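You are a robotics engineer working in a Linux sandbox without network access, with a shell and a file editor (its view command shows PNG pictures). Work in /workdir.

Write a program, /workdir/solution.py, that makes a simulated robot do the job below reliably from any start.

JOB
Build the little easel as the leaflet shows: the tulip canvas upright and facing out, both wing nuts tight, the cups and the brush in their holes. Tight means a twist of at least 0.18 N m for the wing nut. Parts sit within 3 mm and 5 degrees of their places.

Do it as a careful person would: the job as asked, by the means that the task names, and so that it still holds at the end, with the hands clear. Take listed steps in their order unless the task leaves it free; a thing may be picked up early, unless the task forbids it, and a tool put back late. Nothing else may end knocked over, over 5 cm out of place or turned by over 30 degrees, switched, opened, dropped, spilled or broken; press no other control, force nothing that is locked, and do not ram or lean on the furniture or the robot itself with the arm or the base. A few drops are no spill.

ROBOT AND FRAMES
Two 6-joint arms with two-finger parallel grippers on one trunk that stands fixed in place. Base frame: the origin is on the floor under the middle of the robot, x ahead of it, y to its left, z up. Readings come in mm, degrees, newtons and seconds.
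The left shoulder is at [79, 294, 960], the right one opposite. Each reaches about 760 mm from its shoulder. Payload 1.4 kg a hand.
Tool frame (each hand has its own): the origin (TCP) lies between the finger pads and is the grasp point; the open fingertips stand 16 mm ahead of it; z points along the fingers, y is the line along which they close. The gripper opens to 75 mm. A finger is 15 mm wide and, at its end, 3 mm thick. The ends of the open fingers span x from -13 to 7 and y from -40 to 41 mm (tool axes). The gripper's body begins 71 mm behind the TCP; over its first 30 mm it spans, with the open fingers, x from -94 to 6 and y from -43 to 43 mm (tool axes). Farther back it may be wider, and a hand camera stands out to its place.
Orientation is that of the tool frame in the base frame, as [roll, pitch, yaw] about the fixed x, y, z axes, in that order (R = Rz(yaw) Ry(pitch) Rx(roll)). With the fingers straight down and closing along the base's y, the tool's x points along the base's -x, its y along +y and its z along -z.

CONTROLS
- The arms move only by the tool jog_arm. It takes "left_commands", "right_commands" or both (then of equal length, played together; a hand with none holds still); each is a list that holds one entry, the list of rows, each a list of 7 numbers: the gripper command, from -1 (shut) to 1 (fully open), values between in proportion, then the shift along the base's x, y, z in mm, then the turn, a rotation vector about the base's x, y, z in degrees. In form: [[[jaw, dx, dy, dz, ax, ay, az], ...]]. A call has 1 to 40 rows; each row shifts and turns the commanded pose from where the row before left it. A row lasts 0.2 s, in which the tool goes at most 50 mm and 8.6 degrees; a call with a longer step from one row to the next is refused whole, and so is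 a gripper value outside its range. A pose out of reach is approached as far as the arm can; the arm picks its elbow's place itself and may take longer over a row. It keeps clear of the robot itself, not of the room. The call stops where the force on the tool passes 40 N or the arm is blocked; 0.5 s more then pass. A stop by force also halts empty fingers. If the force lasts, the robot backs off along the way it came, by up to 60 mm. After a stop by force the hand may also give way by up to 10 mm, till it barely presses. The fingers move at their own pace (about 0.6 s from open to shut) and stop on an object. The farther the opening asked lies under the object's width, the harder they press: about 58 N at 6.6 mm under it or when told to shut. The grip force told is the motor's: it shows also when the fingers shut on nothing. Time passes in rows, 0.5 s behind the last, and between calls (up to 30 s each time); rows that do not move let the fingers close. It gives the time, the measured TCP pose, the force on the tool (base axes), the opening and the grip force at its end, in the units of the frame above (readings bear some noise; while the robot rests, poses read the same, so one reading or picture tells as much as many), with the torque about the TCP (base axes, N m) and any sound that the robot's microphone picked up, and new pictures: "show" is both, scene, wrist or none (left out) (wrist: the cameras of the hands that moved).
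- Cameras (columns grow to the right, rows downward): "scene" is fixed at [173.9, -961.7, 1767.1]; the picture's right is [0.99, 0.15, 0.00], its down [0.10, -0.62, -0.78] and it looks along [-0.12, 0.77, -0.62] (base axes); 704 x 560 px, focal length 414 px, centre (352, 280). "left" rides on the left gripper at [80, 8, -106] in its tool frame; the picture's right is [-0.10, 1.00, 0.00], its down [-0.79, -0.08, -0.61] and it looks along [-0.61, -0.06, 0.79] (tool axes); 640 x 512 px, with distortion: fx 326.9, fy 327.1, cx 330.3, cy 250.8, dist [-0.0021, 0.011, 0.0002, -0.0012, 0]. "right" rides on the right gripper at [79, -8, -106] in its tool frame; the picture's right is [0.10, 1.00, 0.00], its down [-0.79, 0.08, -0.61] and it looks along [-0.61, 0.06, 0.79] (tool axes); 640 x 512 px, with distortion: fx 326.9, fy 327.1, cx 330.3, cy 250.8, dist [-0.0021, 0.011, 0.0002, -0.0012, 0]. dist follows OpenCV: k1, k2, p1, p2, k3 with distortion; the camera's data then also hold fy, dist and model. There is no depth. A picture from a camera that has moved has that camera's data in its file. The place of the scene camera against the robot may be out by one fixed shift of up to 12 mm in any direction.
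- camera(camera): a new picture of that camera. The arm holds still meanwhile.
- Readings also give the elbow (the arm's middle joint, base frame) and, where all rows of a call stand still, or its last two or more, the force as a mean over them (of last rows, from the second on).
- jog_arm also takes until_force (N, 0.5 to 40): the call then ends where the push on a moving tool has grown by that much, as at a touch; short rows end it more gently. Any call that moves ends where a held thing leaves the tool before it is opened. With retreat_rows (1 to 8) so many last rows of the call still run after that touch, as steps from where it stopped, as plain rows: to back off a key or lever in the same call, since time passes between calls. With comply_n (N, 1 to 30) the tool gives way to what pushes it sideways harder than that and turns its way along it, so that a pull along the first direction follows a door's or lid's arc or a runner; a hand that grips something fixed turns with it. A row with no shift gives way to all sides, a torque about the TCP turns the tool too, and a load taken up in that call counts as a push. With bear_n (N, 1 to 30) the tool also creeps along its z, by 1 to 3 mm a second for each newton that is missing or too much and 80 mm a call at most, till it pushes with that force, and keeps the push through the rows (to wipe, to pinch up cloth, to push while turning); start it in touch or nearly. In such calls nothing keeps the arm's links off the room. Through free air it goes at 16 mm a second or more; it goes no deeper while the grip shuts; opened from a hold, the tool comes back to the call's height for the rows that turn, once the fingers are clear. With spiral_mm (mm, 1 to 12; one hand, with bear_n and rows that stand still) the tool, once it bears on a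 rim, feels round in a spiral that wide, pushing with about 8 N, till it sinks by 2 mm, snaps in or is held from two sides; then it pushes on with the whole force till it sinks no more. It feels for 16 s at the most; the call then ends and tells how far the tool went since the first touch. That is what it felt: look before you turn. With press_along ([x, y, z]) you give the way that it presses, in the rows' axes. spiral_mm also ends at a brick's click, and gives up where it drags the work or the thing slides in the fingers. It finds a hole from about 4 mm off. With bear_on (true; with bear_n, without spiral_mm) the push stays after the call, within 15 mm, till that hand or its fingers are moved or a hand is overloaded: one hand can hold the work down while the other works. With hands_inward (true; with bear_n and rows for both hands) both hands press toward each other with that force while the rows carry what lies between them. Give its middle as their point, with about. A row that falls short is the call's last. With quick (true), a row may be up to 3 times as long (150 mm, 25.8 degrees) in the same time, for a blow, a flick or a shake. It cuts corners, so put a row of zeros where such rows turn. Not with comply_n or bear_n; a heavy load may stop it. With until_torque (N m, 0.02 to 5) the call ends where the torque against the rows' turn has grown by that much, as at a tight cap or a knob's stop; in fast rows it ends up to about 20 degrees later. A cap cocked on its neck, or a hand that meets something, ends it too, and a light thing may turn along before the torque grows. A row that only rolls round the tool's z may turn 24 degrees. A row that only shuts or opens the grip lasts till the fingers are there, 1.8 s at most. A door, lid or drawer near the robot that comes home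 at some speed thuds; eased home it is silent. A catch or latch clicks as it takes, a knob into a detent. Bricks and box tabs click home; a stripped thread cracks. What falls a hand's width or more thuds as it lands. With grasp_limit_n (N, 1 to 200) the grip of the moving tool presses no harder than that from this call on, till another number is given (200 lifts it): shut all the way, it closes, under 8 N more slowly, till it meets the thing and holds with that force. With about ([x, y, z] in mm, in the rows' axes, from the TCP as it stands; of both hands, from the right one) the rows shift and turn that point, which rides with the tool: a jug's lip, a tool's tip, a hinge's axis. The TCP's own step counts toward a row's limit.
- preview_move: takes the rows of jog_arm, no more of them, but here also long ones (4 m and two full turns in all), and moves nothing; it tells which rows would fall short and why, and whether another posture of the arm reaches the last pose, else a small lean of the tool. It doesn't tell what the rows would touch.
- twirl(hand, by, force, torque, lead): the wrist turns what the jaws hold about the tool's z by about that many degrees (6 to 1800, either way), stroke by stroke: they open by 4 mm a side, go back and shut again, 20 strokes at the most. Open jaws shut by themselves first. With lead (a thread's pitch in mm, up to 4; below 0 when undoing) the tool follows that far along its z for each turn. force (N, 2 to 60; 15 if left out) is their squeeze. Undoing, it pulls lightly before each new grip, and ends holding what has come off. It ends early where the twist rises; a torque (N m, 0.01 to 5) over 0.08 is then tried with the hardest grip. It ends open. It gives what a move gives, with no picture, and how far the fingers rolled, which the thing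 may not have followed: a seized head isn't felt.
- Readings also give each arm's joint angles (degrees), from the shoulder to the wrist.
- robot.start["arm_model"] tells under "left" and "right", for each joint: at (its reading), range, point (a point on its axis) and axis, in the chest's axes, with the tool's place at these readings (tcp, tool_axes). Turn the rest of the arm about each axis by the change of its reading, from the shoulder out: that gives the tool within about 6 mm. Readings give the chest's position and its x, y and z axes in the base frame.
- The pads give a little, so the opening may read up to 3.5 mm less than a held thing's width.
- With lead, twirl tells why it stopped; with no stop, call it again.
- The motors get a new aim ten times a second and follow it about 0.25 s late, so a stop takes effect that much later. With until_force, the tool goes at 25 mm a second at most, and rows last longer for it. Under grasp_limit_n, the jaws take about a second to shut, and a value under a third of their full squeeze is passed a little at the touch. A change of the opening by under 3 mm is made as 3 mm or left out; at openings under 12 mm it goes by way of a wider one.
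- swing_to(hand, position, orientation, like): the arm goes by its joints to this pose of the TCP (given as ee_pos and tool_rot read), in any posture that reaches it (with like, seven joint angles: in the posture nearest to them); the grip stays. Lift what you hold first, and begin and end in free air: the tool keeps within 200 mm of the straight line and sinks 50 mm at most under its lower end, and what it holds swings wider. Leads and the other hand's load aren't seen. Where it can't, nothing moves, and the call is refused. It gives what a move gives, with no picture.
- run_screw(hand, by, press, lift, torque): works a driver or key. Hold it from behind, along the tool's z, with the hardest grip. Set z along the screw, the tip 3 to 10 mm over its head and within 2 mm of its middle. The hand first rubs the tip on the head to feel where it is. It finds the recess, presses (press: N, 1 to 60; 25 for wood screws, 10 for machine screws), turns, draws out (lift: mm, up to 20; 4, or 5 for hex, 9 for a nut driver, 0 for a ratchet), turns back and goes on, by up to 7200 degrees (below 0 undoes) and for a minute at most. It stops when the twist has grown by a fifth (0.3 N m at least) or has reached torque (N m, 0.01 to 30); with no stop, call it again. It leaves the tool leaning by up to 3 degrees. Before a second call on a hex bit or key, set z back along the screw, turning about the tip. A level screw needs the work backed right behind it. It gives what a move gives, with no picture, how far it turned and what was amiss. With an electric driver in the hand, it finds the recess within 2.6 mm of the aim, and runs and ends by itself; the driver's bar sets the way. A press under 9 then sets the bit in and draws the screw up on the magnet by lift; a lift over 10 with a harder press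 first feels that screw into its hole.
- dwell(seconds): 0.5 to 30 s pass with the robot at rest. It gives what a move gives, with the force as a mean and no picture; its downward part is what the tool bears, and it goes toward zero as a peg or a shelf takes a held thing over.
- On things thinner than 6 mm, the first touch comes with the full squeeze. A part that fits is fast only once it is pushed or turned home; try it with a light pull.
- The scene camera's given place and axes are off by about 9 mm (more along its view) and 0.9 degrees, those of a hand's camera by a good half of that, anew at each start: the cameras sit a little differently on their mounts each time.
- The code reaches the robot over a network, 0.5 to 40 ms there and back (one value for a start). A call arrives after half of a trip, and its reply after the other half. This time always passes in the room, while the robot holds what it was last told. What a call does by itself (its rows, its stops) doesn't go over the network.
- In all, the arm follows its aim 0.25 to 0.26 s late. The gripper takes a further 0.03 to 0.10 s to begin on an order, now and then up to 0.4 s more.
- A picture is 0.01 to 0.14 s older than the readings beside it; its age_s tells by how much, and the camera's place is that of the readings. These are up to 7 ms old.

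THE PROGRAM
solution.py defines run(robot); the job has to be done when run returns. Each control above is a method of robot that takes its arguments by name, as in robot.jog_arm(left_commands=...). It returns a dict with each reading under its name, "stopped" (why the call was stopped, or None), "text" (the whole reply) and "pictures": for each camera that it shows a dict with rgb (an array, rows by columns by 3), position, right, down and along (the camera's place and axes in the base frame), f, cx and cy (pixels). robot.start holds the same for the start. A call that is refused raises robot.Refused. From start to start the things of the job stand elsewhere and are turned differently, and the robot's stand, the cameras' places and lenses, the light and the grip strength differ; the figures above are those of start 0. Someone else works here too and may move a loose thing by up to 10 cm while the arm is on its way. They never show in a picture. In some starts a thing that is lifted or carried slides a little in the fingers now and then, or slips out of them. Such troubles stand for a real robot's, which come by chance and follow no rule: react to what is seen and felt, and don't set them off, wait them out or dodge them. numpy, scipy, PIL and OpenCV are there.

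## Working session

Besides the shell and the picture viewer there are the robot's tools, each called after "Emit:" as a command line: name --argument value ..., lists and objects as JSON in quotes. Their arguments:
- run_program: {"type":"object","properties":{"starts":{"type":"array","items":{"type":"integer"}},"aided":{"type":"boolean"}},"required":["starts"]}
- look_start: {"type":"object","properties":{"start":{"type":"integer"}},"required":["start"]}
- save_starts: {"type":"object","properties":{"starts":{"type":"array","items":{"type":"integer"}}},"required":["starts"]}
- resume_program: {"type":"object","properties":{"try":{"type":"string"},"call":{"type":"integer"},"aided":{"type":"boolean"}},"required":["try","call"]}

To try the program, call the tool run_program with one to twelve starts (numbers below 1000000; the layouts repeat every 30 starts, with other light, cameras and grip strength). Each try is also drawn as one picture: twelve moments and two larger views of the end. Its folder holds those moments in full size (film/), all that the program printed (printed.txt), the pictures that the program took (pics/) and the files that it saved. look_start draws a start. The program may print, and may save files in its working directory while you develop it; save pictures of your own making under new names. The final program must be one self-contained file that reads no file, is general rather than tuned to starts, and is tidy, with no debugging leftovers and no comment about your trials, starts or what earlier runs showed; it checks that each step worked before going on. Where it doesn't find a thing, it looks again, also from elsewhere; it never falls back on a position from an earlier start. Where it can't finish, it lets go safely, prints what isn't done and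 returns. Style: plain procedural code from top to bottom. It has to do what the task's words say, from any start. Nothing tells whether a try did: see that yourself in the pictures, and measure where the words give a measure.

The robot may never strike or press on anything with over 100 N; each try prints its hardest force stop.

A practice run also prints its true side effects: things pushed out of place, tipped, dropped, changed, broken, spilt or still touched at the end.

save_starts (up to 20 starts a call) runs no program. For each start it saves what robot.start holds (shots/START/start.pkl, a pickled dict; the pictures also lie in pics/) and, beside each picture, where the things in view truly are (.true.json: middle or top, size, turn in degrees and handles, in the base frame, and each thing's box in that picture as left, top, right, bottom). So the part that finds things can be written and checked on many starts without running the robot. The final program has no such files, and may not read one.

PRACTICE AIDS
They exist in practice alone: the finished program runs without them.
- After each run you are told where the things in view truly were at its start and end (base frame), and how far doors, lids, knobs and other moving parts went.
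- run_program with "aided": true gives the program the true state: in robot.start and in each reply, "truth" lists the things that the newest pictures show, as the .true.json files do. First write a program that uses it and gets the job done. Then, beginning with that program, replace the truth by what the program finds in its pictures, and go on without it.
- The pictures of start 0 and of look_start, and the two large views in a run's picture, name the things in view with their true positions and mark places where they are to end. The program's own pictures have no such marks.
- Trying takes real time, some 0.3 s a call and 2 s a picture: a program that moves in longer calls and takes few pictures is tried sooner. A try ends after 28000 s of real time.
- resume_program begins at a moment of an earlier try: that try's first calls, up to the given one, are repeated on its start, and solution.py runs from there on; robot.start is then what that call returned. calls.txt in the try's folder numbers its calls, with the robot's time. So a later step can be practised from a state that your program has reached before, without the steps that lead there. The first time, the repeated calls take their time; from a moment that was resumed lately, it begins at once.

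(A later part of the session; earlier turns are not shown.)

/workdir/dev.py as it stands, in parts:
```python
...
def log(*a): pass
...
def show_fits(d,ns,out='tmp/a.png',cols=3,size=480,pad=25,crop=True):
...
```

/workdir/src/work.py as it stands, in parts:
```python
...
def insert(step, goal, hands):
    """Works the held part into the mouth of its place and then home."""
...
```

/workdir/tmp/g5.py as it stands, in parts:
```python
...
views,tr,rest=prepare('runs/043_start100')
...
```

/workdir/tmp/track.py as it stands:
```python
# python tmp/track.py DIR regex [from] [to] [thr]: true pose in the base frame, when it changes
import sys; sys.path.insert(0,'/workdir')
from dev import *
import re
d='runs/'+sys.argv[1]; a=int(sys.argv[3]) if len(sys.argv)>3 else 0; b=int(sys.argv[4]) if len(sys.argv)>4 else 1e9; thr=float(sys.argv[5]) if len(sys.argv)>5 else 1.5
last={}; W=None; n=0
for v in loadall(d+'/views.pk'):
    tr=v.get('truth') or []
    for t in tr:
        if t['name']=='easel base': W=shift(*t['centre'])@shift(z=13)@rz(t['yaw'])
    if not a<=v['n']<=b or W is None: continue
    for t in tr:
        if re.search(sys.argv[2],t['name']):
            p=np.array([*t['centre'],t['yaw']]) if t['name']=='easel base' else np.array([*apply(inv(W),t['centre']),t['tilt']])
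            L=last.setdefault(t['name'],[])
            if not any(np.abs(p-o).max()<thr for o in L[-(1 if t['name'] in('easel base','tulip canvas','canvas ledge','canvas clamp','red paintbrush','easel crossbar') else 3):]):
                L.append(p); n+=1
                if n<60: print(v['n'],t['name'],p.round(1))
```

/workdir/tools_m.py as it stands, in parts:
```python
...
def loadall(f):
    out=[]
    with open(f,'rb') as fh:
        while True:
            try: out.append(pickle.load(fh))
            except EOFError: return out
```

```bash
cd /workdir && export OMP_NUM_THREADS=1; python tmp/fin.py 047 2>&1 | cut -c1-220; for d in runs/047_start*; do echo "== $d: $(grep TROUBLE $d/log.txt | sed 's/TROUBLE the //' | cut -c1-60 | tr '\n' ';')"; done; echo; grep -vE "^\[[0-9]+\]   (fit|settle|TRUTH)" runs/047_start187/log.txt | awk -F'[][]' '$2>=340' | cut -c1-190 | head -60
```

```text
047_start181 15 
047_start182 15 
047_start183 15 cup1[-1.   1.8  0. ] y-91 t0 paint0[ 2.9 -4.   0. ] y0 t5
047_start185 15 canva0[ 2.7 -1.8  0. ] y0 t1
047_start186 15 
047_start187 4 
047_start190 11 
047_start195 15 
047_start196 15 
047_start197 15 canva0[ 2.3 -0.9  0. ] y0 t1
== runs/047_start181: 
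== runs/047_start182: [370] left hand was held up ;
== runs/047_start183: [171] upright 2 slipped out of the fingers ;[550] nut 2 is not where it was ;
== runs/047_start185: [86] upright 1 is not where it was ;[340] right hand was held up ;[366] peg 2 is not where it was ;[388] peg 2 is not where it was ;[397] peg 2 is not where it was ;[406] peg 2 is not where it was ;[429] peg 2 is not where it was ;[437] peg 2 is not where it was ;[458] peg 2 has slid in the fingers ;
== runs/047_start186: [64] peg 1 is not where it was ;[83] nut 2 is not where it was ;[132] base slipped out of the fingers ;[324] ledge slipped out of the fingers ;
== runs/047_start187: [403] right hand was held up ;[409] right hand was held up ;[412] right hand was held up ;[415] right hand was held up ;[418] right hand was held up ;[421] right hand was held up ;[424] right hand was held up ;[427] right hand was held up ;[430] right hand was held up ;[433] right hand was held up ;
== runs/047_start190: [797] nut 2 is out of reach ;[798] nut 2 is out of reach ;[798] nut 2 is out of reach ;[798] nut 2 is out of reach ;[798] nut 2 is out of reach ;[798] nut 2 is out of reach ;[798] nut 2 is out of reach ;[798] nut 2 is out of reach ;[798] nut 2 is out of reach ;[798] nut 2 is out of reach ;
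== runs/047_start195: 
== runs/047_start196: [46] ledge is not where it was ;[60] base slipped out of the fingers ;
== runs/047_start197: 

[343] entered? 1 -0.1
[347] line_up [-0.2  -1.59  0.27  0.14 -0.08  0.03 -0.18 -0.42  0.62 -0.39  0.51  0.15] [0.9  0.74 1.43 0.39 0.34 0.46]
[351] entered? 2 -0.15
[355] watch 29 [1.17 1.99] [ 331.73  124.34 1000.07]
[357] line_up [-0.49 -1.34 -1.67 -0.38  0.16  0.05 -0.24 -0.58  0.51 -0.61  0.5   0.21] [0.71 0.72 0.44 0.36 0.26 0.44]
[361] probe -2.45
[362] probe -2.36
[363] entered? 3 -2.36
[367] line_up [-0.17 -2.02 -1.42  0.02 -0.33  0.25 -0.28 -0.55  0.79 -0.43  0.62  0.23] [0.67 0.72 0.98 0.36 0.29 0.44]
[369] probe -2.3
[370] probe -2.2
[371] entered? 4 -2.54
[376] line_up [-0.09 -1.89 -1.15  0.07 -0.3   0.23 -0.23 -0.54  0.72 -0.41  0.57  0.23] [0.68 0.74 0.98 0.35 0.29 0.45]
[380] probe -2.28
[381] probe -2.36
[382] entered? 5 -2.36
[386] line_up [-0.43 -1.65 -2.74 -0.66  0.09  0.12 -0.33 -0.49  0.73 -0.71  0.66  0.15] [0.69 0.74 0.56 0.36 0.28 0.45]
[389] probe -3.09
[390] entered? 6 -3.41
[392] anchored right None [-0.5  -2.5  11.3   1.31  0.01  0.04]
[392] home? 150.41 [  8.15  18.64 136.32]
[394] anchored right None [-0.9  -3.1  11.8   1.38  0.23 -0.01]
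[394] pushed 2.5 155.18 [ 11.38  22.69 139.63] [16.46 -3.04  2.33] [-3.1, -2.9, 1.8]
[396] anchored right None [ 0.2  -3.5  12.7   1.59  0.19 -0.09]
[396] pushed 5 155.58 [ 12.38  23.9  139.89] [16.63 -3.45  2.59] [-0.7, -3.8, 5.2]
[398] anchored right None [ 1.9  -2.6  15.5   2.1  -0.55  0.01]
[398] pushed 10 154.79 [ 13.02  24.73 139.34] [16.37 -4.1   2.45] [1.3, -2.8, 5.7]
[400] anchored right None [-1.2  -3.2   9.5   1.44  0.47  0.04]
[400] eased 156.52 [ 13.16  24.27 140.63]
[403] anchored right None [ 0.1 -0.1  0.   0.1  0.  -0.1]
[403] TROUBLE the right hand was held up 
[409] anchored right None [ 0.4 -0.1  0.4  0.1  0.  -0. ]
[409] TROUBLE the right hand was held up 
[412] anchored right None [ 0.4  -0.1   0.1   0.1  -0.06 -0.08]
[412] TROUBLE the right hand was held up 
[415] anchored right None [ 0.1 -0.1  0.3 -0.  -0.  -0.1]
[415] TROUBLE the right hand was held up 
[418] anchored right None [-0.5  0.5  0.8  0.1  0.   0.1]
[418] TROUBLE the right hand was held up 
[421] anchored right None [ 0.1 -0.1  1.   0.   0.   0. ]
[421] TROUBLE the right hand was held up 
[424] anchored right None [ 1.  -0.1  1.   0.1  0.  -0.1]
[424] TROUBLE the right hand was held up 
[427] anchored right None [-0.6  0.2  0.8  0.1  0.   0. ]
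[427] TROUBLE the right hand was held up 
[430] anchored right None [0.2 0.  0.8 0.1 0.  0.1]
[430] TROUBLE the right hand was held up 
[433] anchored right None [ 0.2 -0.1  0.2  0.1  0.   0. ]
[433] TROUBLE the right hand was held up 
[436] anchored right None [-0.3  0.1  0.5  0.   0.   0. ]
[438] END 4 952.7 132.51
```

```bash
cd /workdir && export OMP_NUM_THREADS=1; awk -F'[][]' '$2>=312 && $2<=347' runs/047_start187/log.txt | grep -vE "settle" | cut -c1-170 | head -70; python tmp/track.py 047_start187 "canvas ledge|upright" 300 440 2
```

```text
[314]   fit base n 186 sup 0.92 [ 2.29 -2.02 -0.78  0.1   0.12 -0.35]
[314] easel moved [ 2.29 -2.02 -0.35]
[314]   fit mate n 108 sup 0.83 [-0.04  0.94 -0.91 -0.18 -0.02  0.13]
[314]   fit placed peg 2 n 80 sup 0.93 [ 0.73  0.21 -0.43  0.19 -0.58  1.15]
[314] placed peg 2 right 0.83 80 0.93 [ 0.73  0.21 -0.43] 0.3
[314]   TRUTH ledge peg [55. 26. 22.] yaw 1.0 tilt 1 [781.0, 795.0]
[314]   TRUTH ledge peg [-55.  26.  22.] yaw -1.0 tilt 1 [780.0, 795.0]
[314] === FIT ledge right 4.14
[316]   fit ledge n 268 sup 0.9 [-0.18  5.78  4.14  0.43  0.35  0.08]
[322] gripped ledge 50.4 58.0 [-0.22  0.28  1.76]
[323] lifted [-0.4  -0.49 -5.74 -0.43  0.14 -0.14]
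[325] watch 25 [0.87 1.29] [ 387.85   95.96 1076.7 ]
[327]   fit base n 48 sup 1.0 [-0.67  2.61 -0.02  0.04  0.02  0.24]
[327]   fit base n 97 sup 0.97 [-0.47  1.48 -0.25 -0.05  0.    0.46]
[327]   fit held ledge n 114 sup 0.72 [-0.01  0.04  0.11 -0.31 -0.44  0.19]
[327]   fit mate n 82 sup 0.83 [ 0.04  0.26  0.56 -0.15 -0.08  0.64]
[327]   fit mate n 98 sup 0.81 [-2.62  0.37  0.24 -0.09 -0.21  0.28]
[327]   fit ledge n 238 sup 0.89 [ 1.02  0.05  1.28 -0.06  0.    0.35]
[327] line_up [ 1.05 -0.62 -0.11  0.14  0.1  -0.45 -0.11 -0.3   0.53 -0.29  0.42  0.14] [0.53 0.53 0.53 0.33 0.29 0.26]
[327] leans [33.6  44.79 46.8  24.47] [16.73 18.28 12.2  16.24] [0, 1, 2, 3]
[331]   fit base n 77 sup 0.99 [ 0.56  0.85 -0.57  0.01  0.06  0.13]
[331]   fit base n 97 sup 0.97 [-0.38  1.32 -0.75 -0.04 -0.01  0.37]
[331]   fit held ledge n 114 sup 0.79 [-0.03  0.07  0.1  -0.41 -0.64  0.17]
[331]   fit mate n 18 sup 0.89 [ 0.77  1.89  0.02 -0.03 -0.    0.19]
[331]   fit mate n 12 sup 0.64 [-2.57  1.27 -0.    0.01  0.02 -0.18]
[331]   fit ledge n 290 sup 0.86 [-0.85 -0.04  0.46  0.31 -0.29  0.16]
[331] line_up [-1.06 -2.19  0.34  0.12 -0.13  0.07 -0.33 -0.45  0.76 -0.32  0.6   0.2 ] [0.92 0.73 1.45 0.39 0.34 0.46]
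[334] entered? 0 -0.75
[339]   fit base n 79 sup 1.0 [-0.85  2.86 -0.31  0.03  0.06  0.32]
[339]   fit base n 98 sup 0.97 [-0.84  1.73 -0.59 -0.04  0.03  0.41]
[339]   fit held ledge n 114 sup 0.79 [ 0.01  0.1   0.05 -0.42 -0.56  0.24]
[339]   fit mate n 18 sup 0.94 [ 0.28  0.64  0.01 -0.02 -0.    0.07]
[339]   fit mate n 12 sup 0.7 [-2.79  1.23 -0.01  0.01  0.02 -0.19]
[339]   fit ledge n 288 sup 0.85 [ 0.73 -0.38  0.39  0.13 -0.07  0.15]
[339] line_up [ 0.58 -0.89  0.25  0.09 -0.04  0.08 -0.1  -0.48  0.66 -0.41  0.53  0.19] [0.91 0.74 1.44 0.39 0.34 0.46]
[343] entered? 1 -0.1
[347]   fit base n 78 sup 0.99 [-0.22  1.85 -0.52  0.01  0.05  0.3 ]
[347]   fit base n 98 sup 0.98 [-0.65  1.61 -0.61 -0.05  0.01  0.42]
[347]   fit held ledge n 114 sup 0.78 [-0.    0.11  0.09 -0.4  -0.54  0.26]
[347]   fit mate n 18 sup 0.89 [ 0.58  1.3   0.02 -0.03 -0.    0.13]
[347]   fit mate n 15 sup 0.59 [-2.5   1.57 -0.01  0.01  0.02 -0.09]
[347]   fit ledge n 288 sup 0.85 [-0.03 -0.3   0.48  0.24 -0.17 -0.  ]
[347] line_up [-0.2  -1.59  0.27  0.14 -0.08  0.03 -0.18 -0.42  0.62 -0.39  0.51  0.15] [0.9  0.74 1.43 0.39 0.34 0.46]
300 canvas ledge [-252. -144.  -13.    0.]
300 easel upright [55. 35. 82.  0.]
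300 easel upright [-55.  35.  82.   0.]
326 canvas ledge [  1.  23. 220.   1.]
330 canvas ledge [ -2.  23. 181.   0.]
338 canvas ledge [  3.  26. 179.   0.]
346 canvas ledge [  1.  25. 180.   0.]
366 canvas ledge [  0.  23. 180.   1.]
375 canvas ledge [  0.  25. 180.   0.]
```

```bash
cd /workdir && export OMP_NUM_THREADS=1; awk -F'[][]' '$2>=352 && $2<=392' runs/047_start187/log.txt | grep -E "fit (mate|ledge)|!!|settle" | cut -c1-170 | head -40; python - <<'E'
import sys; sys.path.insert(0,'/workdir')
from dev import *
d='runs/047_start187'
for v in loadall(d+'/views.pk'):
    if v['n'] in (326,331,339,347,357,367,376,386):
        print(v['n'],[(t['name'][:12],t['centre'],t['yaw'],t['tilt']) for t in v['truth'] if t['name'] in('canvas ledge','easel upright','easel base')])
for c in loadall(d+'/calls.pk'):
    if 386<c['n']<394: h=c['hand']; r=c['now']; print(c['n'],c['rows'],r[h+'_ee_pos'],r[h+'_tool_rot'],r[h+'_force'],c['aims'][-1][:3,3].round(1),r['stopped'])
show_fits(d,[327,331,357,367,386],'tmp/a.png',4,330,25)
E
sed -n '/^def enter/,/^def insert/p' src/work.py
```

```text
[354]   settle [-1.77  0.69 -1.93] [-0.38  0.22  2.  ]
[357]   fit mate n 18 sup 0.89 [ 0.75  1.35  0.03 -0.04 -0.    0.14]
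[357]   fit mate n 85 sup 0.7 [-5.21  1.67 -0.93 -0.02 -0.1   0.16]
[357]   fit ledge n 258 sup 0.71 [ 0.45  1.16 -2.1  -1.03  0.26  0.07]
[360]   settle [-0.24  0.41  5.33] [0.62 0.62 5.28] [ 0.25 -0.36 -0.6 ]
[365]   settle [-1.01  0.74 -1.08]
[367]   fit mate n 18 sup 0.83 [ 0.5   1.52  0.02 -0.03 -0.    0.15]
[367]   fit mate n 52 sup 0.75 [-5.08  1.99  0.01 -0.01 -0.02 -0.32]
[367]   fit ledge n 257 sup 0.8 [-0.52 -1.29 -1.62 -0.03 -0.49  0.71]
[368]   settle [ 0.07  0.61 -1.14]
[374]   settle [-2.06  0.78 -3.33] [ 0.16  0.48 -0.91]
[376]   fit mate n 18 sup 0.94 [ 0.62  1.39  0.02 -0.04 -0.    0.14]
[376]   fit mate n 52 sup 0.75 [-4.89  2.09  0.01 -0.01 -0.02 -0.23]
[376]   fit ledge n 257 sup 0.79 [-0.36 -1.35 -1.29  0.04 -0.46  0.65]
[379]   settle [ 0.07 -0.95 -3.58] [ 0.03  0.03 -2.1 ] [-0.17  0.46 -2.05]
[384]   settle [-0.15 -0.96  0.93]
[386]   fit mate n 18 sup 1.0 [ 0.7   1.77  0.02 -0.03 -0.    0.18]
[386]   fit mate n 65 sup 0.81 [-5.15  1.39 -0.32 -0.01 -0.04 -0.16]
[386]   fit ledge n 256 sup 0.73 [ 0.46  1.23 -3.37 -1.63  0.25  0.2 ]
[388]   settle [0.56 0.21 3.47] [-0.91 -0.25  0.5 ]
326 [('easel base', [435.0, 29.0, 753.0], -90.0, 0), ('canvas ledge', [458.0, 28.0, 986.0], -91.0, 1), ('easel uprigh', [470.0, -26.0, 848.0], 91.0, 0), ('easel uprigh', [470.0, 84.0, 848.0], 90.0, 0)]
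331 [('easel base', [435.0, 29.0, 753.0], -90.0, 0), ('canvas ledge', [458.0, 31.0, 947.0], -90.0, 0), ('easel uprigh', [470.0, -26.0, 848.0], 91.0, 0), ('easel uprigh', [470.0, 84.0, 848.0], 90.0, 0)]
339 [('easel base', [435.0, 29.0, 753.0], -90.0, 0), ('canvas ledge', [461.0, 26.0, 945.0], -91.0, 0), ('easel uprigh', [470.0, -26.0, 848.0], 90.0, 0), ('easel uprigh', [471.0, 84.0, 848.0], 90.0, 0)]
347 [('easel base', [435.0, 29.0, 753.0], -90.0, 0), ('canvas ledge', [460.0, 28.0, 946.0], -91.0, 0), ('easel uprigh', [470.0, -26.0, 848.0], 90.0, 0), ('easel uprigh', [471.0, 84.0, 848.0], 90.0, 0)]
357 [('easel base', [435.0, 29.0, 753.0], -90.0, 0), ('canvas ledge', [459.0, 29.0, 947.0], -91.0, 0), ('easel uprigh', [470.0, -26.0, 848.0], 89.0, 0), ('easel uprigh', [471.0, 84.0, 848.0], 89.0, 0)]
367 [('easel base', [435.0, 29.0, 753.0], -90.0, 0), ('canvas ledge', [458.0, 29.0, 946.0], -90.0, 1), ('easel uprigh', [470.0, -26.0, 848.0], 90.0, 0), ('easel uprigh', [470.0, 84.0, 848.0], 90.0, 0)]
376 [('easel base', [435.0, 29.0, 753.0], -90.0, 0), ('canvas ledge', [460.0, 29.0, 946.0], -91.0, 0), ('easel uprigh', [470.0, -26.0, 848.0], 90.0, 0), ('easel uprigh', [471.0, 84.0, 848.0], 90.0, 0)]
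386 [('easel base', [435.0, 29.0, 753.0], -90.0, 0), ('canvas ledge', [460.0, 28.0, 947.0], -91.0, 0), ('easel uprigh', [470.0, -26.0, 848.0], 90.0, 0), ('easel uprigh', [471.0, 84.0, 848.0], 90.0, 0)]
387 2 [448.8, -51.1, 973.2] [-169.9, 44.3, -87.7] [3.1, 1.1, -1.2] [453.  -48.3 981. ] None
388 1 [447.5, -51.5, 970.5] [-170.2, 44.2, -87.9] [-6.9, -2.1, -4.3] [452.8 -48.3 979.7] None
389 35 [454.4, -55.6, 954.7] [-177.8, 47.0, -91.6] [3.4, 1.3, 1.4] [456.1 -58.5 951.5] None
390 2 [454.7, -56.0, 954.4] [-177.8, 47.0, -91.7] [1.6, -0.2, 0.7] [456.1 -58.5 951.5] None
391 22 [466.7, -38.7, 928.8] [-170.3, 60.1, -83.2] [-8.0, -14.4, 28.9] [458.6 -56.2 826.9] None
393 24 [470.9, -34.1, 929.2] [-170.2, 61.6, -82.6] [-7.8, -12.2, 27.8] [454.5 -60.7 820.8] None
def enter(step, goal, signs):
    """Leans the held part into the mouth of its place, and follows it a little if it gives way."""
    hand, (poses, forces, points) = S['held']['hand'], leaning(step, goal, signs)
    settle(hand, poses[0], points[0], 1.0, S['things']['base']['pose'][:3, :3] @ step['out'], 3)
    if not drive(hand, poses[1:], forces[1:], points[1:]):
        raise Trouble('the ' + hand + ' arm was stopped at the easel')
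    for _ in range(2):
        if 1 < step['lead'] - height_of(step, goal) < step['bite']:
            log('probe', height_of(step, goal) - step['lead'])
            drive(hand, [way_in(step, goal, height_of(step, goal) - 1.5)] * 2, forces[-1], points[-1])


def insert(step, goal, hands):
```

View /workdir/runs/047_start187/film.png

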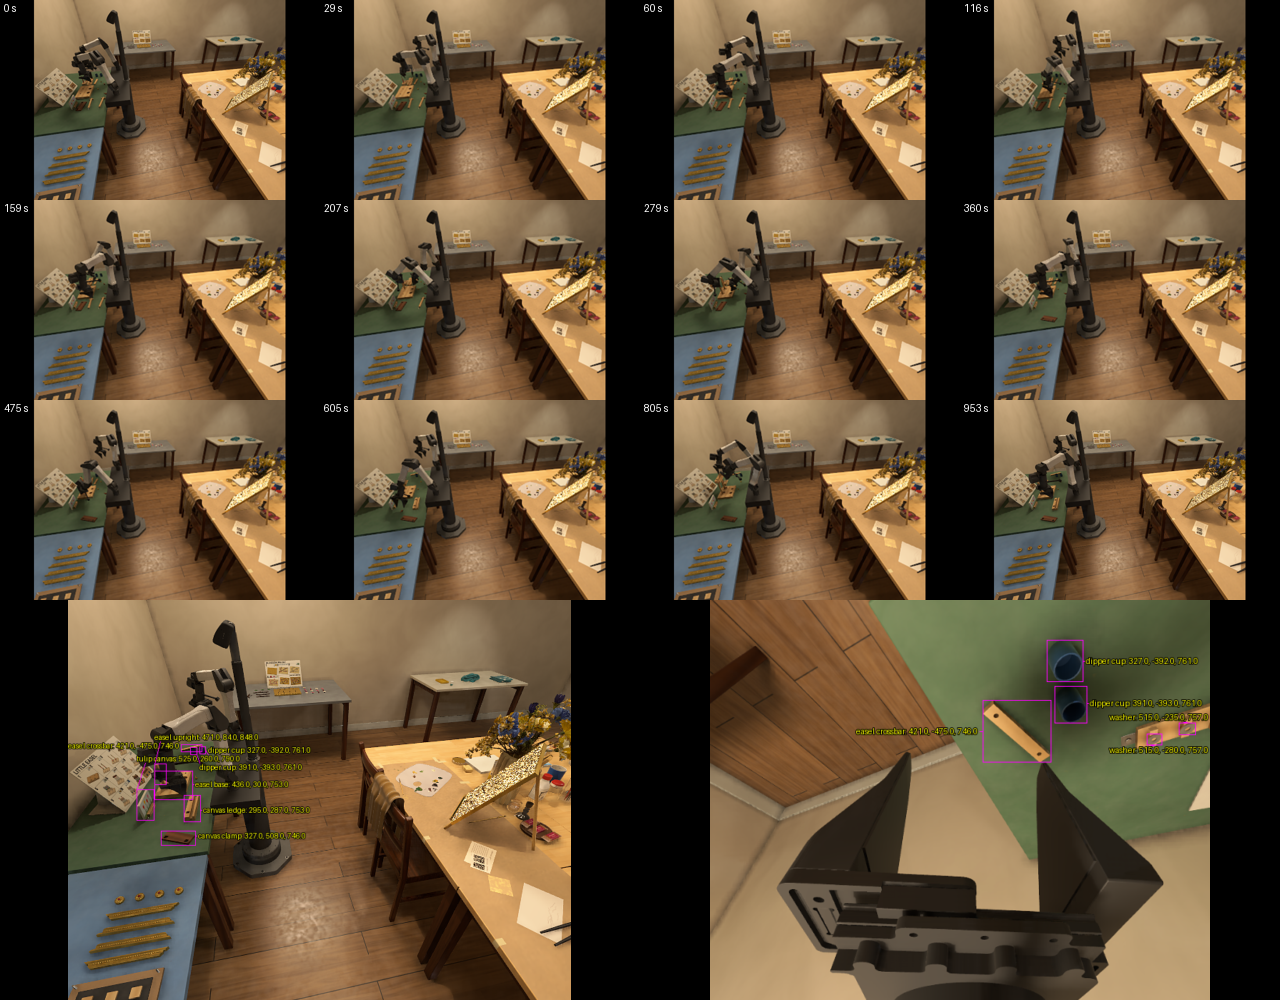

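```bash
cd /workdir && export OMP_NUM_THREADS=1; cat > tmp/att.py <<'E'
import glob,re,sys,collections
R=collections.defaultdict(list)
for d in sorted(sum([glob.glob('runs/%s_start*'%p) for p in sys.argv[1:]],[])):
    k=None
    for l in open(d+'/log.txt'):
        m=re.search(r'=== FIT (\w+)',l)
        if m: k=m.group(1); R[k].append([0,d[-3:]])
        if 'entered?' in l and k: R[k][-1][0]+=1
for k,v in R.items():
    c=collections.Counter(a for a,b in v if a); print(k,sorted(c.items()),[b for a,b in v if a>4])
E
python tmp/att.py 045 046 047; grep -vE "^\[[0-9]+\]   (fit|settle|TRUTH)" runs/047_start190/log.txt | grep -E "=== MOVE|pushed along|TROUBLE|things|slid \[" | cut -c1-400 | head -20; python tmp/track.py 047_start190 "wing nut" 0 800 8 | head
```

```text
upright [(1, 58)] []
peg [(1, 53), (2, 3), (7, 1), (8, 1)] ['145', '185']
ledge [(1, 13), (2, 3), (3, 7), (4, 2), (7, 2)] ['167', '187']
canvas [(1, 25), (6, 1)] ['185']
clamp [(1, 16), (2, 7), (3, 2), (4, 1)] []
crossbar [(1, 19), (2, 6), (3, 1)] []
washer [(1, 34), (2, 13), (3, 2), (6, 1), (9, 1), (12, 1)] ['133', '147', '186']
nut [(1, 21), (2, 23), (3, 1), (4, 1), (7, 1), (8, 1)] ['181', '197']
cup [(1, 41), (2, 3), (3, 1)] []
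brush [(1, 15), (2, 2), (3, 1), (5, 1), (8, 1), (9, 1), (12, 1)] ['138', '142', '147', '176']
[51] things {'base': [471.0, 68.0, -86.0], 'leaflet': [607.0, 85.0, -86.0], 'ledge': [438.0, -345.0, 15.0], 'rack': [465.0, -131.0, 0.0], 'brush': [465.0, -131.0, 0.0], 'washer 1': [465.0, -186.0, 0.0], 'washer 2': [465.0, -231.0, 0.0], 'clamp': [365.0, 349.0, 89.0], 'upright 1': [222.0, 287.0, 85.0], 'upright 2': [305.0, 254.0, 90.0], 'crossbar': [268.0, -132.0, 156.0], 'stand': [475.0, 309.0, -9
[51] === MOVE peg 1 right 10.8 0.0 [ 500.98 -488.76]
[83] slid [ 4.28  0.69  3.24 -0.39 -0.69  0.1 ]
[99] === MOVE nut 1 right 9.05 0.0 [ 281.78 -462.06]
[144] === MOVE upright 1 left 8.92 0.0 [236.02 339.3 ]
[263] slid [ 3.48  4.42  7.69  0.12 -1.29 -0.15]
[281] === MOVE peg 2 left 9.99 0.0 [412.13 488.3 ]
[299] === MOVE crossbar right 12.16 0.0 [ 392.96 -466.99]
[368] === MOVE ledge right 17.61 0.0 [230.53 395.65]
[797] === MOVE nut 2 left inf 0.0 None
[797] TROUBLE the nut 2 is out of reach 
[798] === MOVE nut 2 left inf 0.0 None
[798] TROUBLE the nut 2 is out of reach 
[798] === MOVE nut 2 left inf 0.0 None
[798] TROUBLE the nut 2 is out of reach 
[798] === MOVE nut 2 left inf 0.0 None
[798] TROUBLE the nut 2 is out of reach 
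[798] === MOVE nut 2 left inf 0.0 None
[798] TROUBLE the nut 2 is out of reach 
[798] === MOVE nut 2 left inf 0.0 None
4 wing nut [ -71.9 -296.7  -18.     0. ]
4 wing nut [  -2.4 -277.5  -18.     0. ]
86 wing nut [ -68. -219.  -18.    0.]
86 wing nut [  -0. -195.  -18.    0.]
118 wing nut [ 512. -107.  -18.    0.]
266 wing nut [514.3  51.2 -18.    0. ]
270 wing nut [   2.4 -243.5  -18.     0. ]
345 wing nut [515.1  39.1 -18.    0. ]
631 wing nut [-55.1  33.6 220.    1. ]
635 wing nut [-55.4  34.6 197.    1. ]
```

```bash
cd /workdir && export OMP_NUM_THREADS=1; for s in 185 197 181 182 183 186 195 196 190; do echo "== $s $(grep -E 'aside|placed canvas (left|right)' runs/047_start$s/log.txt | sed 's/placed canvas//' | cut -c1-60 | tr '\n' ' ')"; a=$(grep -E "=== FIT canvas" runs/047_start$s/log.txt | tail -1 | sed 's/\[//; s/\].*//'); grep -E "=== FIT (clamp|crossbar|washer|nut|cup|brush)" runs/047_start$s/log.txt | sed 's/=== FIT //' | cut -c1-11 | tr '\n' ' '; echo; python tmp/track.py 047_start$s "tulip" $((a+14)) 2000 0.9 | sed 's/tulip canvas//; s/  */ /g' | awk '{printf "%s ", $0}' | sed 's/ 8[78]\. [01]\. *\]/]/g' | cut -c1-420; echo; done; grep -A14 "=== FIT brush" runs/047_start183/log.txt | head -1;  tail -32 runs/047_start183/log.txt | grep -vE "fit base|settle" | cut -c1-150
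```

```text
== 185 [608] aside 0.0 4.33 [618] aside 0.72 3.87 [621] aside -2.02 3.7 [625] aside 2.79 5.16 [629] aside 0.49 3.27 [639] aside -1.49 3.29 [643] aside 1.62 3.99 [647] aside 1.28 3.07 [651] aside -0.63 4.14 [660] aside 1.01 3.56 [664] aside 0.85 4.04 [667] aside -1.43 3.14 [671] aside -0.74 3.31 [681] aside 0.52 4.76 [692] aside -1.45 4.14 [696] aside 1.75 3.3 [699] aside 0.91 2.88 [705]  right 0.0 0 0.0 [-0. -0. -0.] 0.0 [708]  left 0.73 77 0.9 [0.86 0.37 0.34] 0.99 
[708] clamp [751] cross [791] washe [823] washe [855] nut 1 [1059] nut  [1241] cup  [1271] cup  [1296] brus 
601 [ -1.3 15.8 101. 1. ] 608 [-0.3 16.2] 611 [ -1.3 15.8 100. 0. ] 618 [-0.3 16.2] 621 [-0.9 14.8] 625 [ 1.9 16.] 629 [-0.3 16.2] 632 [ -0.3 16.2 100. 1. ] 639 [ 0.1 15.2] 643 [ 1. 15.6] 647 [-0.3 16.2] 651 [-0.3 16.2] 655 [ -0.3 16.2 101. 0. ] 660 [ 1. 15.6] 664 [ 0.6 16.5] 667 [ 0.1 15.2] 671 [ 1.4 14.7] 675 [ 1. 15.6 100. 0. ] 681 [-0.3 16.2] 684 [ -1.1 18. 103. 0. ] 692 [ 0.1 15.2] 696 [ 2.7 14.2] 699 [ 1.4 14.7

== 197 [434] aside 1.77 1.81 [438] aside 0.25 1.35 [444]  right 0.69 121 0.72 [-0.06  0.22  1.04] 1.05 
[444] clamp [473] cross [509] washe [548] washe [578] nut 2 [772] nut 1 [1004] cup  [1031] cup  [1059] brus 
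422 [ 0.8 -6.7 130. 0. ] 425 [ 1.4 15.5 107. 1. ] 433 [ 1.4 15.5] 437 [ 0.1 14.9] 473 [ 1. 14.5] 509 [ 1.4 15.5] 611 [ 1.4 15.5] 619 [ 1.4 15.5] 772 [ 1.4 15.5] 815 [ 1.4 15.5] 843 [ 1.4 15.5] 851 [ 1.4 15.5] 947 [ 2.3 15.1] 952 [ 1.4 15.5] 988 [ 2.3 15.1] 1031 [ 1.4 15.5] 1059 [ 2.3 15.1] 

== 181 [428] aside -2.07 1.65 [433] aside 0.94 0.96 [438] aside -0.03 1.05 [444]  right 0.76 130 0.87 [-0.3   1.05 -0.02] 0.47 
[444] clamp [483] cross [516] washe [556] washe [587] nut 2 [839] nut 1 [1052] cup  [1081] cup  [1111] brus 
414 [ 1.8 -7.9 125. 0. ] 418 [ 0.4 15.1 107. 0. ] 427 [-1.6 14.9] 432 [ 1.4 15.2] 437 [ 0.5 14.1] 444 [ 0.5 14.1] 470 [ 0.4 15.1] 483 [ 1.4 15.2] 505 [ 1.4 15.2] 516 [ 1.4 15.2] 543 [ 1.4 15.2] 556 [ 1.4 15.2] 610 [ 0.4 15.1] 614 [ 0.4 15.1] 622 [ 0.4 15.1] 628 [ 1.4 15.2] 640 [ 0.4 15.1] 646 [ 0.4 15.1] 651 [ 0.4 15.1] 677 [ 1.4 15.2] 685 [ 1.4 15.2] 691 [ 1.4 15.2] 703 [ 1.4 15.2] 839 [ 0.3 16.1] 863 [ 1.4 15.2] 86

== 182 [337] aside -0.67 0.76 [342] aside -1.13 0.82 [347] aside 1.39 0.46 [352] aside 2.66 1.17 [357] aside -0.23 0.78 [363]  right 0.72 147 0.88 [-0.31 -0.37  0.15] 0.48 
[371] clamp [413] cross [442] washe [472] washe [502] nut 2 [689] nut 1 [882] cup 1 [912] cup 2 [948] brush 
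323 [ 6. -6. 132. 1.] 327 [ 2. 16. 109. 1.] 336 [ 0. 16.] 341 [ 0. 16.] 346 [ 2. 16.] 351 [ 2. 15.] 356 [ 0. 15.] 394 [ 1. 15.] 401 [ 0. 14.] 413 [ 1. 15.] 466 [ 0. 15.] 472 [ 1. 15.] 523 [ 1. 14.] 531 [ 0. 15.] 756 [ 1. 15.] 762 [ 0. 15.] 788 [ 1. 15.] 793 [ 0. 15.] 798 [ 1. 15.] 803 [ 0. 15.] 808 [ 1. 15.] 864 [ 0. 15.] 

== 183 [395] aside -2.91 0.91 [400] aside 2.32 1.41 [405] aside 1.52 1.9 [410] aside -0.61 1.95 [416]  right 0.77 139 0.83 [-0.72 -0.18 -0.69] 0.95 
[416] clamp [457] cross [486] washe [518] washe [547] nut 2 [553] nut 2 [733] nut 1 [917] cup 1 [948] cup 2 [977] brush 
381 [ 3.9 -10.7 129. 0. ] 385 [ -0.4 16. 107. 1. ] 394 [-1.4 15.9] 399 [ 3.7 15.4] 404 [ 2.7 15.3] 409 [-0.3 15.] 416 [-0.3 15.] 445 [ 0.7 15.1] 457 [-0.3 15.] 541 [ 0.7 15.1] 573 [-0.3 15.] 598 [ 0.7 15.1] 657 [-0.3 15.] 663 [ 0.7 15.1] 688 [ 0.7 15.1 87. 2. ] 720 [ 0.7 15.1] 733 [-0.3 15.] 754 [ 0.6 16.1] 762 [ 0.7 15.1] 779 [-0.3 15.] 784 [ 0.7 15.1] 789 [ 0.6 16.1] 800 [ 0.7 15.1] 816 [ 0.6 16.1] 821 [ 0.7 15.1] 

== 186 [466] aside -2.63 1.63 [471] aside 2.08 1.3 [476] aside 2.33 1.52 [481] aside -0.36 1.49 [487]  right 0.68 141 0.88 [-0.    0.2   0.53] 0.56 
[487] clamp [518] cross [549] washe [657] washe [689] nut 2 [877] nut 1 [1053] cup  [1084] cup  [1115] brus 
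452 [ 4.2 -4.9 129. 1. ] 456 [ 0.4 18. 107. 0. ] 465 [-3.6 15.9] 470 [ 1.4 16.1] 480 [-0.6 16.] 487 [-0.6 16.] 518 [-0.5 15.] 549 [ 0.5 15.] 586 [ 0.4 16.] 596 [-0.6 16.] 606 [-0.5 15.] 614 [-0.6 16.] 651 [ 0.4 16.] 683 [-0.6 16.] 689 [ 0.4 16.] 732 [ 0.5 15.] 779 [ 0.4 16.] 790 [ 0.5 15.] 795 [-0.5 15.] 826 [-1.5 15.] 856 [-0.5 15.] 866 [-0.6 16.] 930 [-1.6 16.] 991 [-0.6 16.] 996 [-0.5 15.] 1031 [-0.6 16.] 

== 195 [372] aside -0.95 0.74 [376] aside 0.05 1.14 [382]  right 0.67 147 0.69 [-0.2  -0.09 -0.31] 0.35 
[382] clamp [427] cross [457] washe [498] washe [540] nut 1 [730] nut 2 [927] cup 2 [960] cup 1 [990] brush 
360 [ -0.7 -8. 131. 1. ] 363 [ -0.8 14.1 107. 1. ] 371 [-1.6 16.2] 375 [-0.6 16.1] 410 [-0.7 15.1] 566 [-0.6 16.1] 571 [-0.6 16.1] 579 [-0.6 16.1] 702 [-1.6 16.2] 730 [-1.6 16.2] 752 [-1.6 16.2] 776 [-0.6 16.1] 809 [-0.6 16.1] 814 [-0.6 16.1] 863 [-0.7 15.1] 869 [ 0.3 15.] 903 [-0.6 16.1] 912 [-0.6 16.1] 

== 196 [425] aside -0.12 1.63 [431]  right 0.66 143 0.71 [-0.51 -0.04 -0.05] 0.48 
[431] clamp [466] cross [496] washe [537] washe [576] nut 1 [767] nut 2 [967] cup 1 [994] cup 2 [1027] brus 
411 [ 0.5 -6. 132. 1. ] 415 [ 0.3 19.1 107. 0. ] 424 [-0.3 15.] 431 [-0.3 15.] 466 [ 1.7 15.2] 496 [ 0.7 15.1] 531 [ 0.7 15.1] 565 [ 0.7 15.1] 933 [ 0.6 16.1] 994 [ 0.7 15.1] 

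== 190 [458] aside -0.66 0.72 [462] aside -1.61 2.09 [467] aside -0.3 0.5 [473]  right 0.68 100 0.84 [-0.77  0.41  0.46] 0.96 
[473] clamp [506] cross [536] washe [584] washe [617] nut 1 
446 [ 2.2 -3.5 129. 1. ] 450 [ 0.1 19. 106. 0. ] 457 [-2.1 16.1] 461 [-2.1 16.1] 466 [-0.8 15.5] 473 [-0.5 14.6] 506 [ 0.4 14.9] 536 [-0.5 14.6] 571 [-0.8 15.5] 641 [-0.5 14.6] 649 [-0.8 15.5] 747 [-0.5 14.6] 752 [-0.8 15.5] 781 [-0.5 14.6] 797 [-0.8 15.5] 

[977] === FIT brush right 0.95
[985] gripped brush 9.0 50.7 [ 0.   -1.13  0.02]
[986] lifted [-1.55 -0.6  -5.27 -0.27  0.4  -0.07]
[988] watch 13 [0.78 0.81] [296.2   -3.36 879.39]
[990]   fit held brush n 48 sup 0.85 [-2.5  -0.03 -0.81  0.13 -0.62 -0.13]
[990]   fit mate n 187 sup 0.97 [ 1.12 -0.59 -0.4  -0.23  0.15  0.13]
[990]   fit mate n 97 sup 0.99 [ 2.42 -0.89  1.59 -0.04 -0.13  0.22]
[990]   fit brush n 48 sup 0.98 [ 2.16 -0.21 -1.31 -0.21 -2.06  0.04]
[990] line_up [ 1.75  0.76 -0.2  -0.29 -0.21 -0.12  2.72 -0.23  2.05 -0.2  -1.63 -0.  ] [0.47 0.38 0.48 0.31 0.53 0.43]
[990] leans [28.   16.96 20.45 31.84] [34.41 37.55 21.48 25.45] [0, 1, 2, 3]
[994]   fit held brush n 53 sup 0.83 [ 0.28 -0.06  0.07  0.16  0.06 -0.15]
[994]   fit mate n 202 sup 0.96 [ 1.94  0.6  -0.03 -0.27  0.12 -0.06]
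[994]   fit mate n 91 sup 0.94 [ 2.09 -0.65  1.65 -0.03 -0.15  0.3 ]
[994]   fit brush n 50 sup 0.94 [ 4.02 -0.24 -2.96 -0.18 -2.78  0.04]
[994] line_up [ 2.33  1.76 -1.08 -0.29 -0.29  0.04  2.11 -0.24 -1.42 -0.21 -1.62 -0.  ] [0.46 0.37 0.52 0.3  0.53 0.43]
[996] entered? 0 -4.09
[997] home? -2.41 [-0.88 -0.88 -2.41]
[998] pushed 2.5 -2.36 [-1.16 -0.55 -2.36] [-0.48  0.63 -0.13] [0.6, 1.2, 0.1]
[999] eased -2.09 [-0.63  0.16 -2.09]
[1004]   fit mate n 205 sup 0.94 [ 2.17  0.46  0.03 -0.17  0.19 -0.1 ]
[1004]   fit placed brush n 54 sup 0.94 [ -0.09   0.15   2.21  -0.7    0.04 135.  ]
[1004] placed brush right 0.94 54 0.94 [-0.09  0.15  2.21] 2.02
[1004]   TRUTH red paintbrush [105.93 -51.97  45.  ] yaw 0.0 tilt 5 [746.0, 876.0]
[1006] END 15 2066.4 181.26
```

```bash
cd /workdir && export OMP_NUM_THREADS=1; awk -F'[][]' '$2>=318 && $2<=470' runs/047_start185/log.txt | grep -E "===|TROUBLE|locate|entered|twisted|slid in|anchored|fit peg 2 .*" | grep -vE "fit peg 2" | cut -c1-150 | head -60; python tmp/track.py 047_start185 "peg" 300 470 4 | head -20;  awk -F'[][]' '$2>=318 && $2<=470' runs/047_start185/log.txt | grep -B1 "not where" | grep fit | cut -c1-120
```

```text
[321] entered? 4 1.27
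[329] entered? 5 1.29
[337] entered? 6 3.56
[340] anchored right None [-0.3  -0.1  -1.4   0.1   0.07  0.07]
[340] TROUBLE the right hand was held up 
[349] === MOVE peg 2 right 19.32 0.0 [ 300.12 -367.06]
[362] === FIT peg 2 left 14.83
[366] TROUBLE the peg 2 is not where it was 
[371] locate peg 2 [0.78 1.05] [0.78 0.6 ] [0.59 0.71] [0.28 1.05]
[371] === MOVE peg 2 right 14.45 0.0 [ 274.22 -352.25]
[384] === FIT peg 2 left 10.02
[388] TROUBLE the peg 2 is not where it was 
[393] locate peg 2 [0.57 1.57] [0.62 0.6 ] [0.29 1.57] [0.43 1.11]
[393] === FIT peg 2 left 12.96
[397] TROUBLE the peg 2 is not where it was 
[402] locate peg 2 [0.85 1.39] [0.85 0.6 ] [0.66 0.93] [0.18 1.39]
[402] === FIT peg 2 left 15.63
[406] TROUBLE the peg 2 is not where it was 
[411] locate peg 2 [0.62 1.25] [0.62 0.6 ] [0.43 0.84] [0.26 1.25]
[411] === MOVE peg 2 right 15.39 0.0 [ 269.71 -323.52]
[426] === FIT peg 2 left 10.86
[429] TROUBLE the peg 2 is not where it was 
[434] locate peg 2 [0.81 1.51] [0.65 1.12] [0.81 0.6 ] [0.39 1.51]
[434] === FIT peg 2 left 13.31
[437] TROUBLE the peg 2 is not where it was 
[441] locate peg 2 [0.89 1.37] [0.89 0.6 ] [0.6  0.96] [0.31 1.37]
[441] === FIT peg 2 left 15.71
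[458] slid in the hand 0.37 0.91 [ 1.56  0.09 -4.23  0.04 13.15  0.02]
[458] TROUBLE the peg 2 has slid in the fingers 
[467] === MOVE peg 2 right 19.48 0.0 [ 483.73 -233.04]
305 ledge peg [-55.7  26.3  22.    3. ]
305 ledge peg [52.6  9.3 30.   1. ]
351 ledge peg [325.4 275.  -19.    0. ]
366 ledge peg [475.3 106.2 -19.    0. ]
371 ledge peg [-55.3  25.4  22.    3. ]
388 ledge peg [473.1  78.1 -19.    0. ]
429 ledge peg [450.6  62.  -19.    0. ]
457 ledge peg [ 54.9 -24.5  42.    2. ]
458 ledge peg [-55.3  25.4  22.    3. ]
[366]   fit peg 2 n 131 sup 0.43 [ 1.49 -5.62  2.05  0.    0.06  2.13]
[388]   fit peg 2 n 137 sup 0.37 [-1.63  0.67  0.35 -0.06 -0.02 -5.58]
[397]   fit peg 2 n 137 sup 0.24 [ -3.05  -0.99   0.12  -0.03  -0.03 -11.02]
[406]   fit peg 2 n 137 sup 0.35 [ 1.7   1.75  0.43 -0.04  0.01  3.09]
[429]   fit peg 2 n 135 sup 0.39 [ 0.5  -6.19  1.93  0.04  0.02  3.2 ]
[437]   fit peg 2 n 139 sup 0.33 [ 0.55  0.13  0.52  0.05 -0.02  1.7 ]
```

```bash
cd /workdir && ls && wc -l src/*.py && cat build.sh && ls runs | tail -15
```

```text
build.sh
dev.py
fake.py
jc.py
layouts
layouts_old
lg.py
lg.sh
lint.py
pics
runs
sf.py
shots
sim.py
simall.sh
solution.py
src
src_bak1
src_bak2
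src_bak3
src_bak4
src_bak5
src_bak6
src_bak7
src_old
start0
tmp
tools_m.py
win.sh
zoom.py
   255 src/ctl.py
    28 src/dev0.py
    29 src/dev1.py
    65 src/dev2.py
    20 src/dev3.py
     9 src/dev4.py
    45 src/devlog.py
   289 src/find.py
   378 src/job.py
   185 src/kin.py
    61 src/models.py
    63 src/parts.py
   134 src/plan.py
    20 src/t1.py
    59 src/t2.py
    24 src/t3.py
    16 src/t4.py
     7 src/t5.py
    33 src/t6.py
    53 src/t7.py
    26 src/t8.py
    28 src/t9.py
   265 src/vis.py
  1131 src/work.py
  3223 total
#!/bin/bash
cd /workdir/src; cat kin.py vis.py models.py parts.py devlog.py ctl.py plan.py work.py "$@" > ../solution.py
cd ..; python lint.py
046_start170
046_start173
046_start176
046_start178
046_start179
047_start181
047_start182
047_start183
047_start185
047_start186
047_start187
047_start190
047_start195
047_start196
047_start197
```

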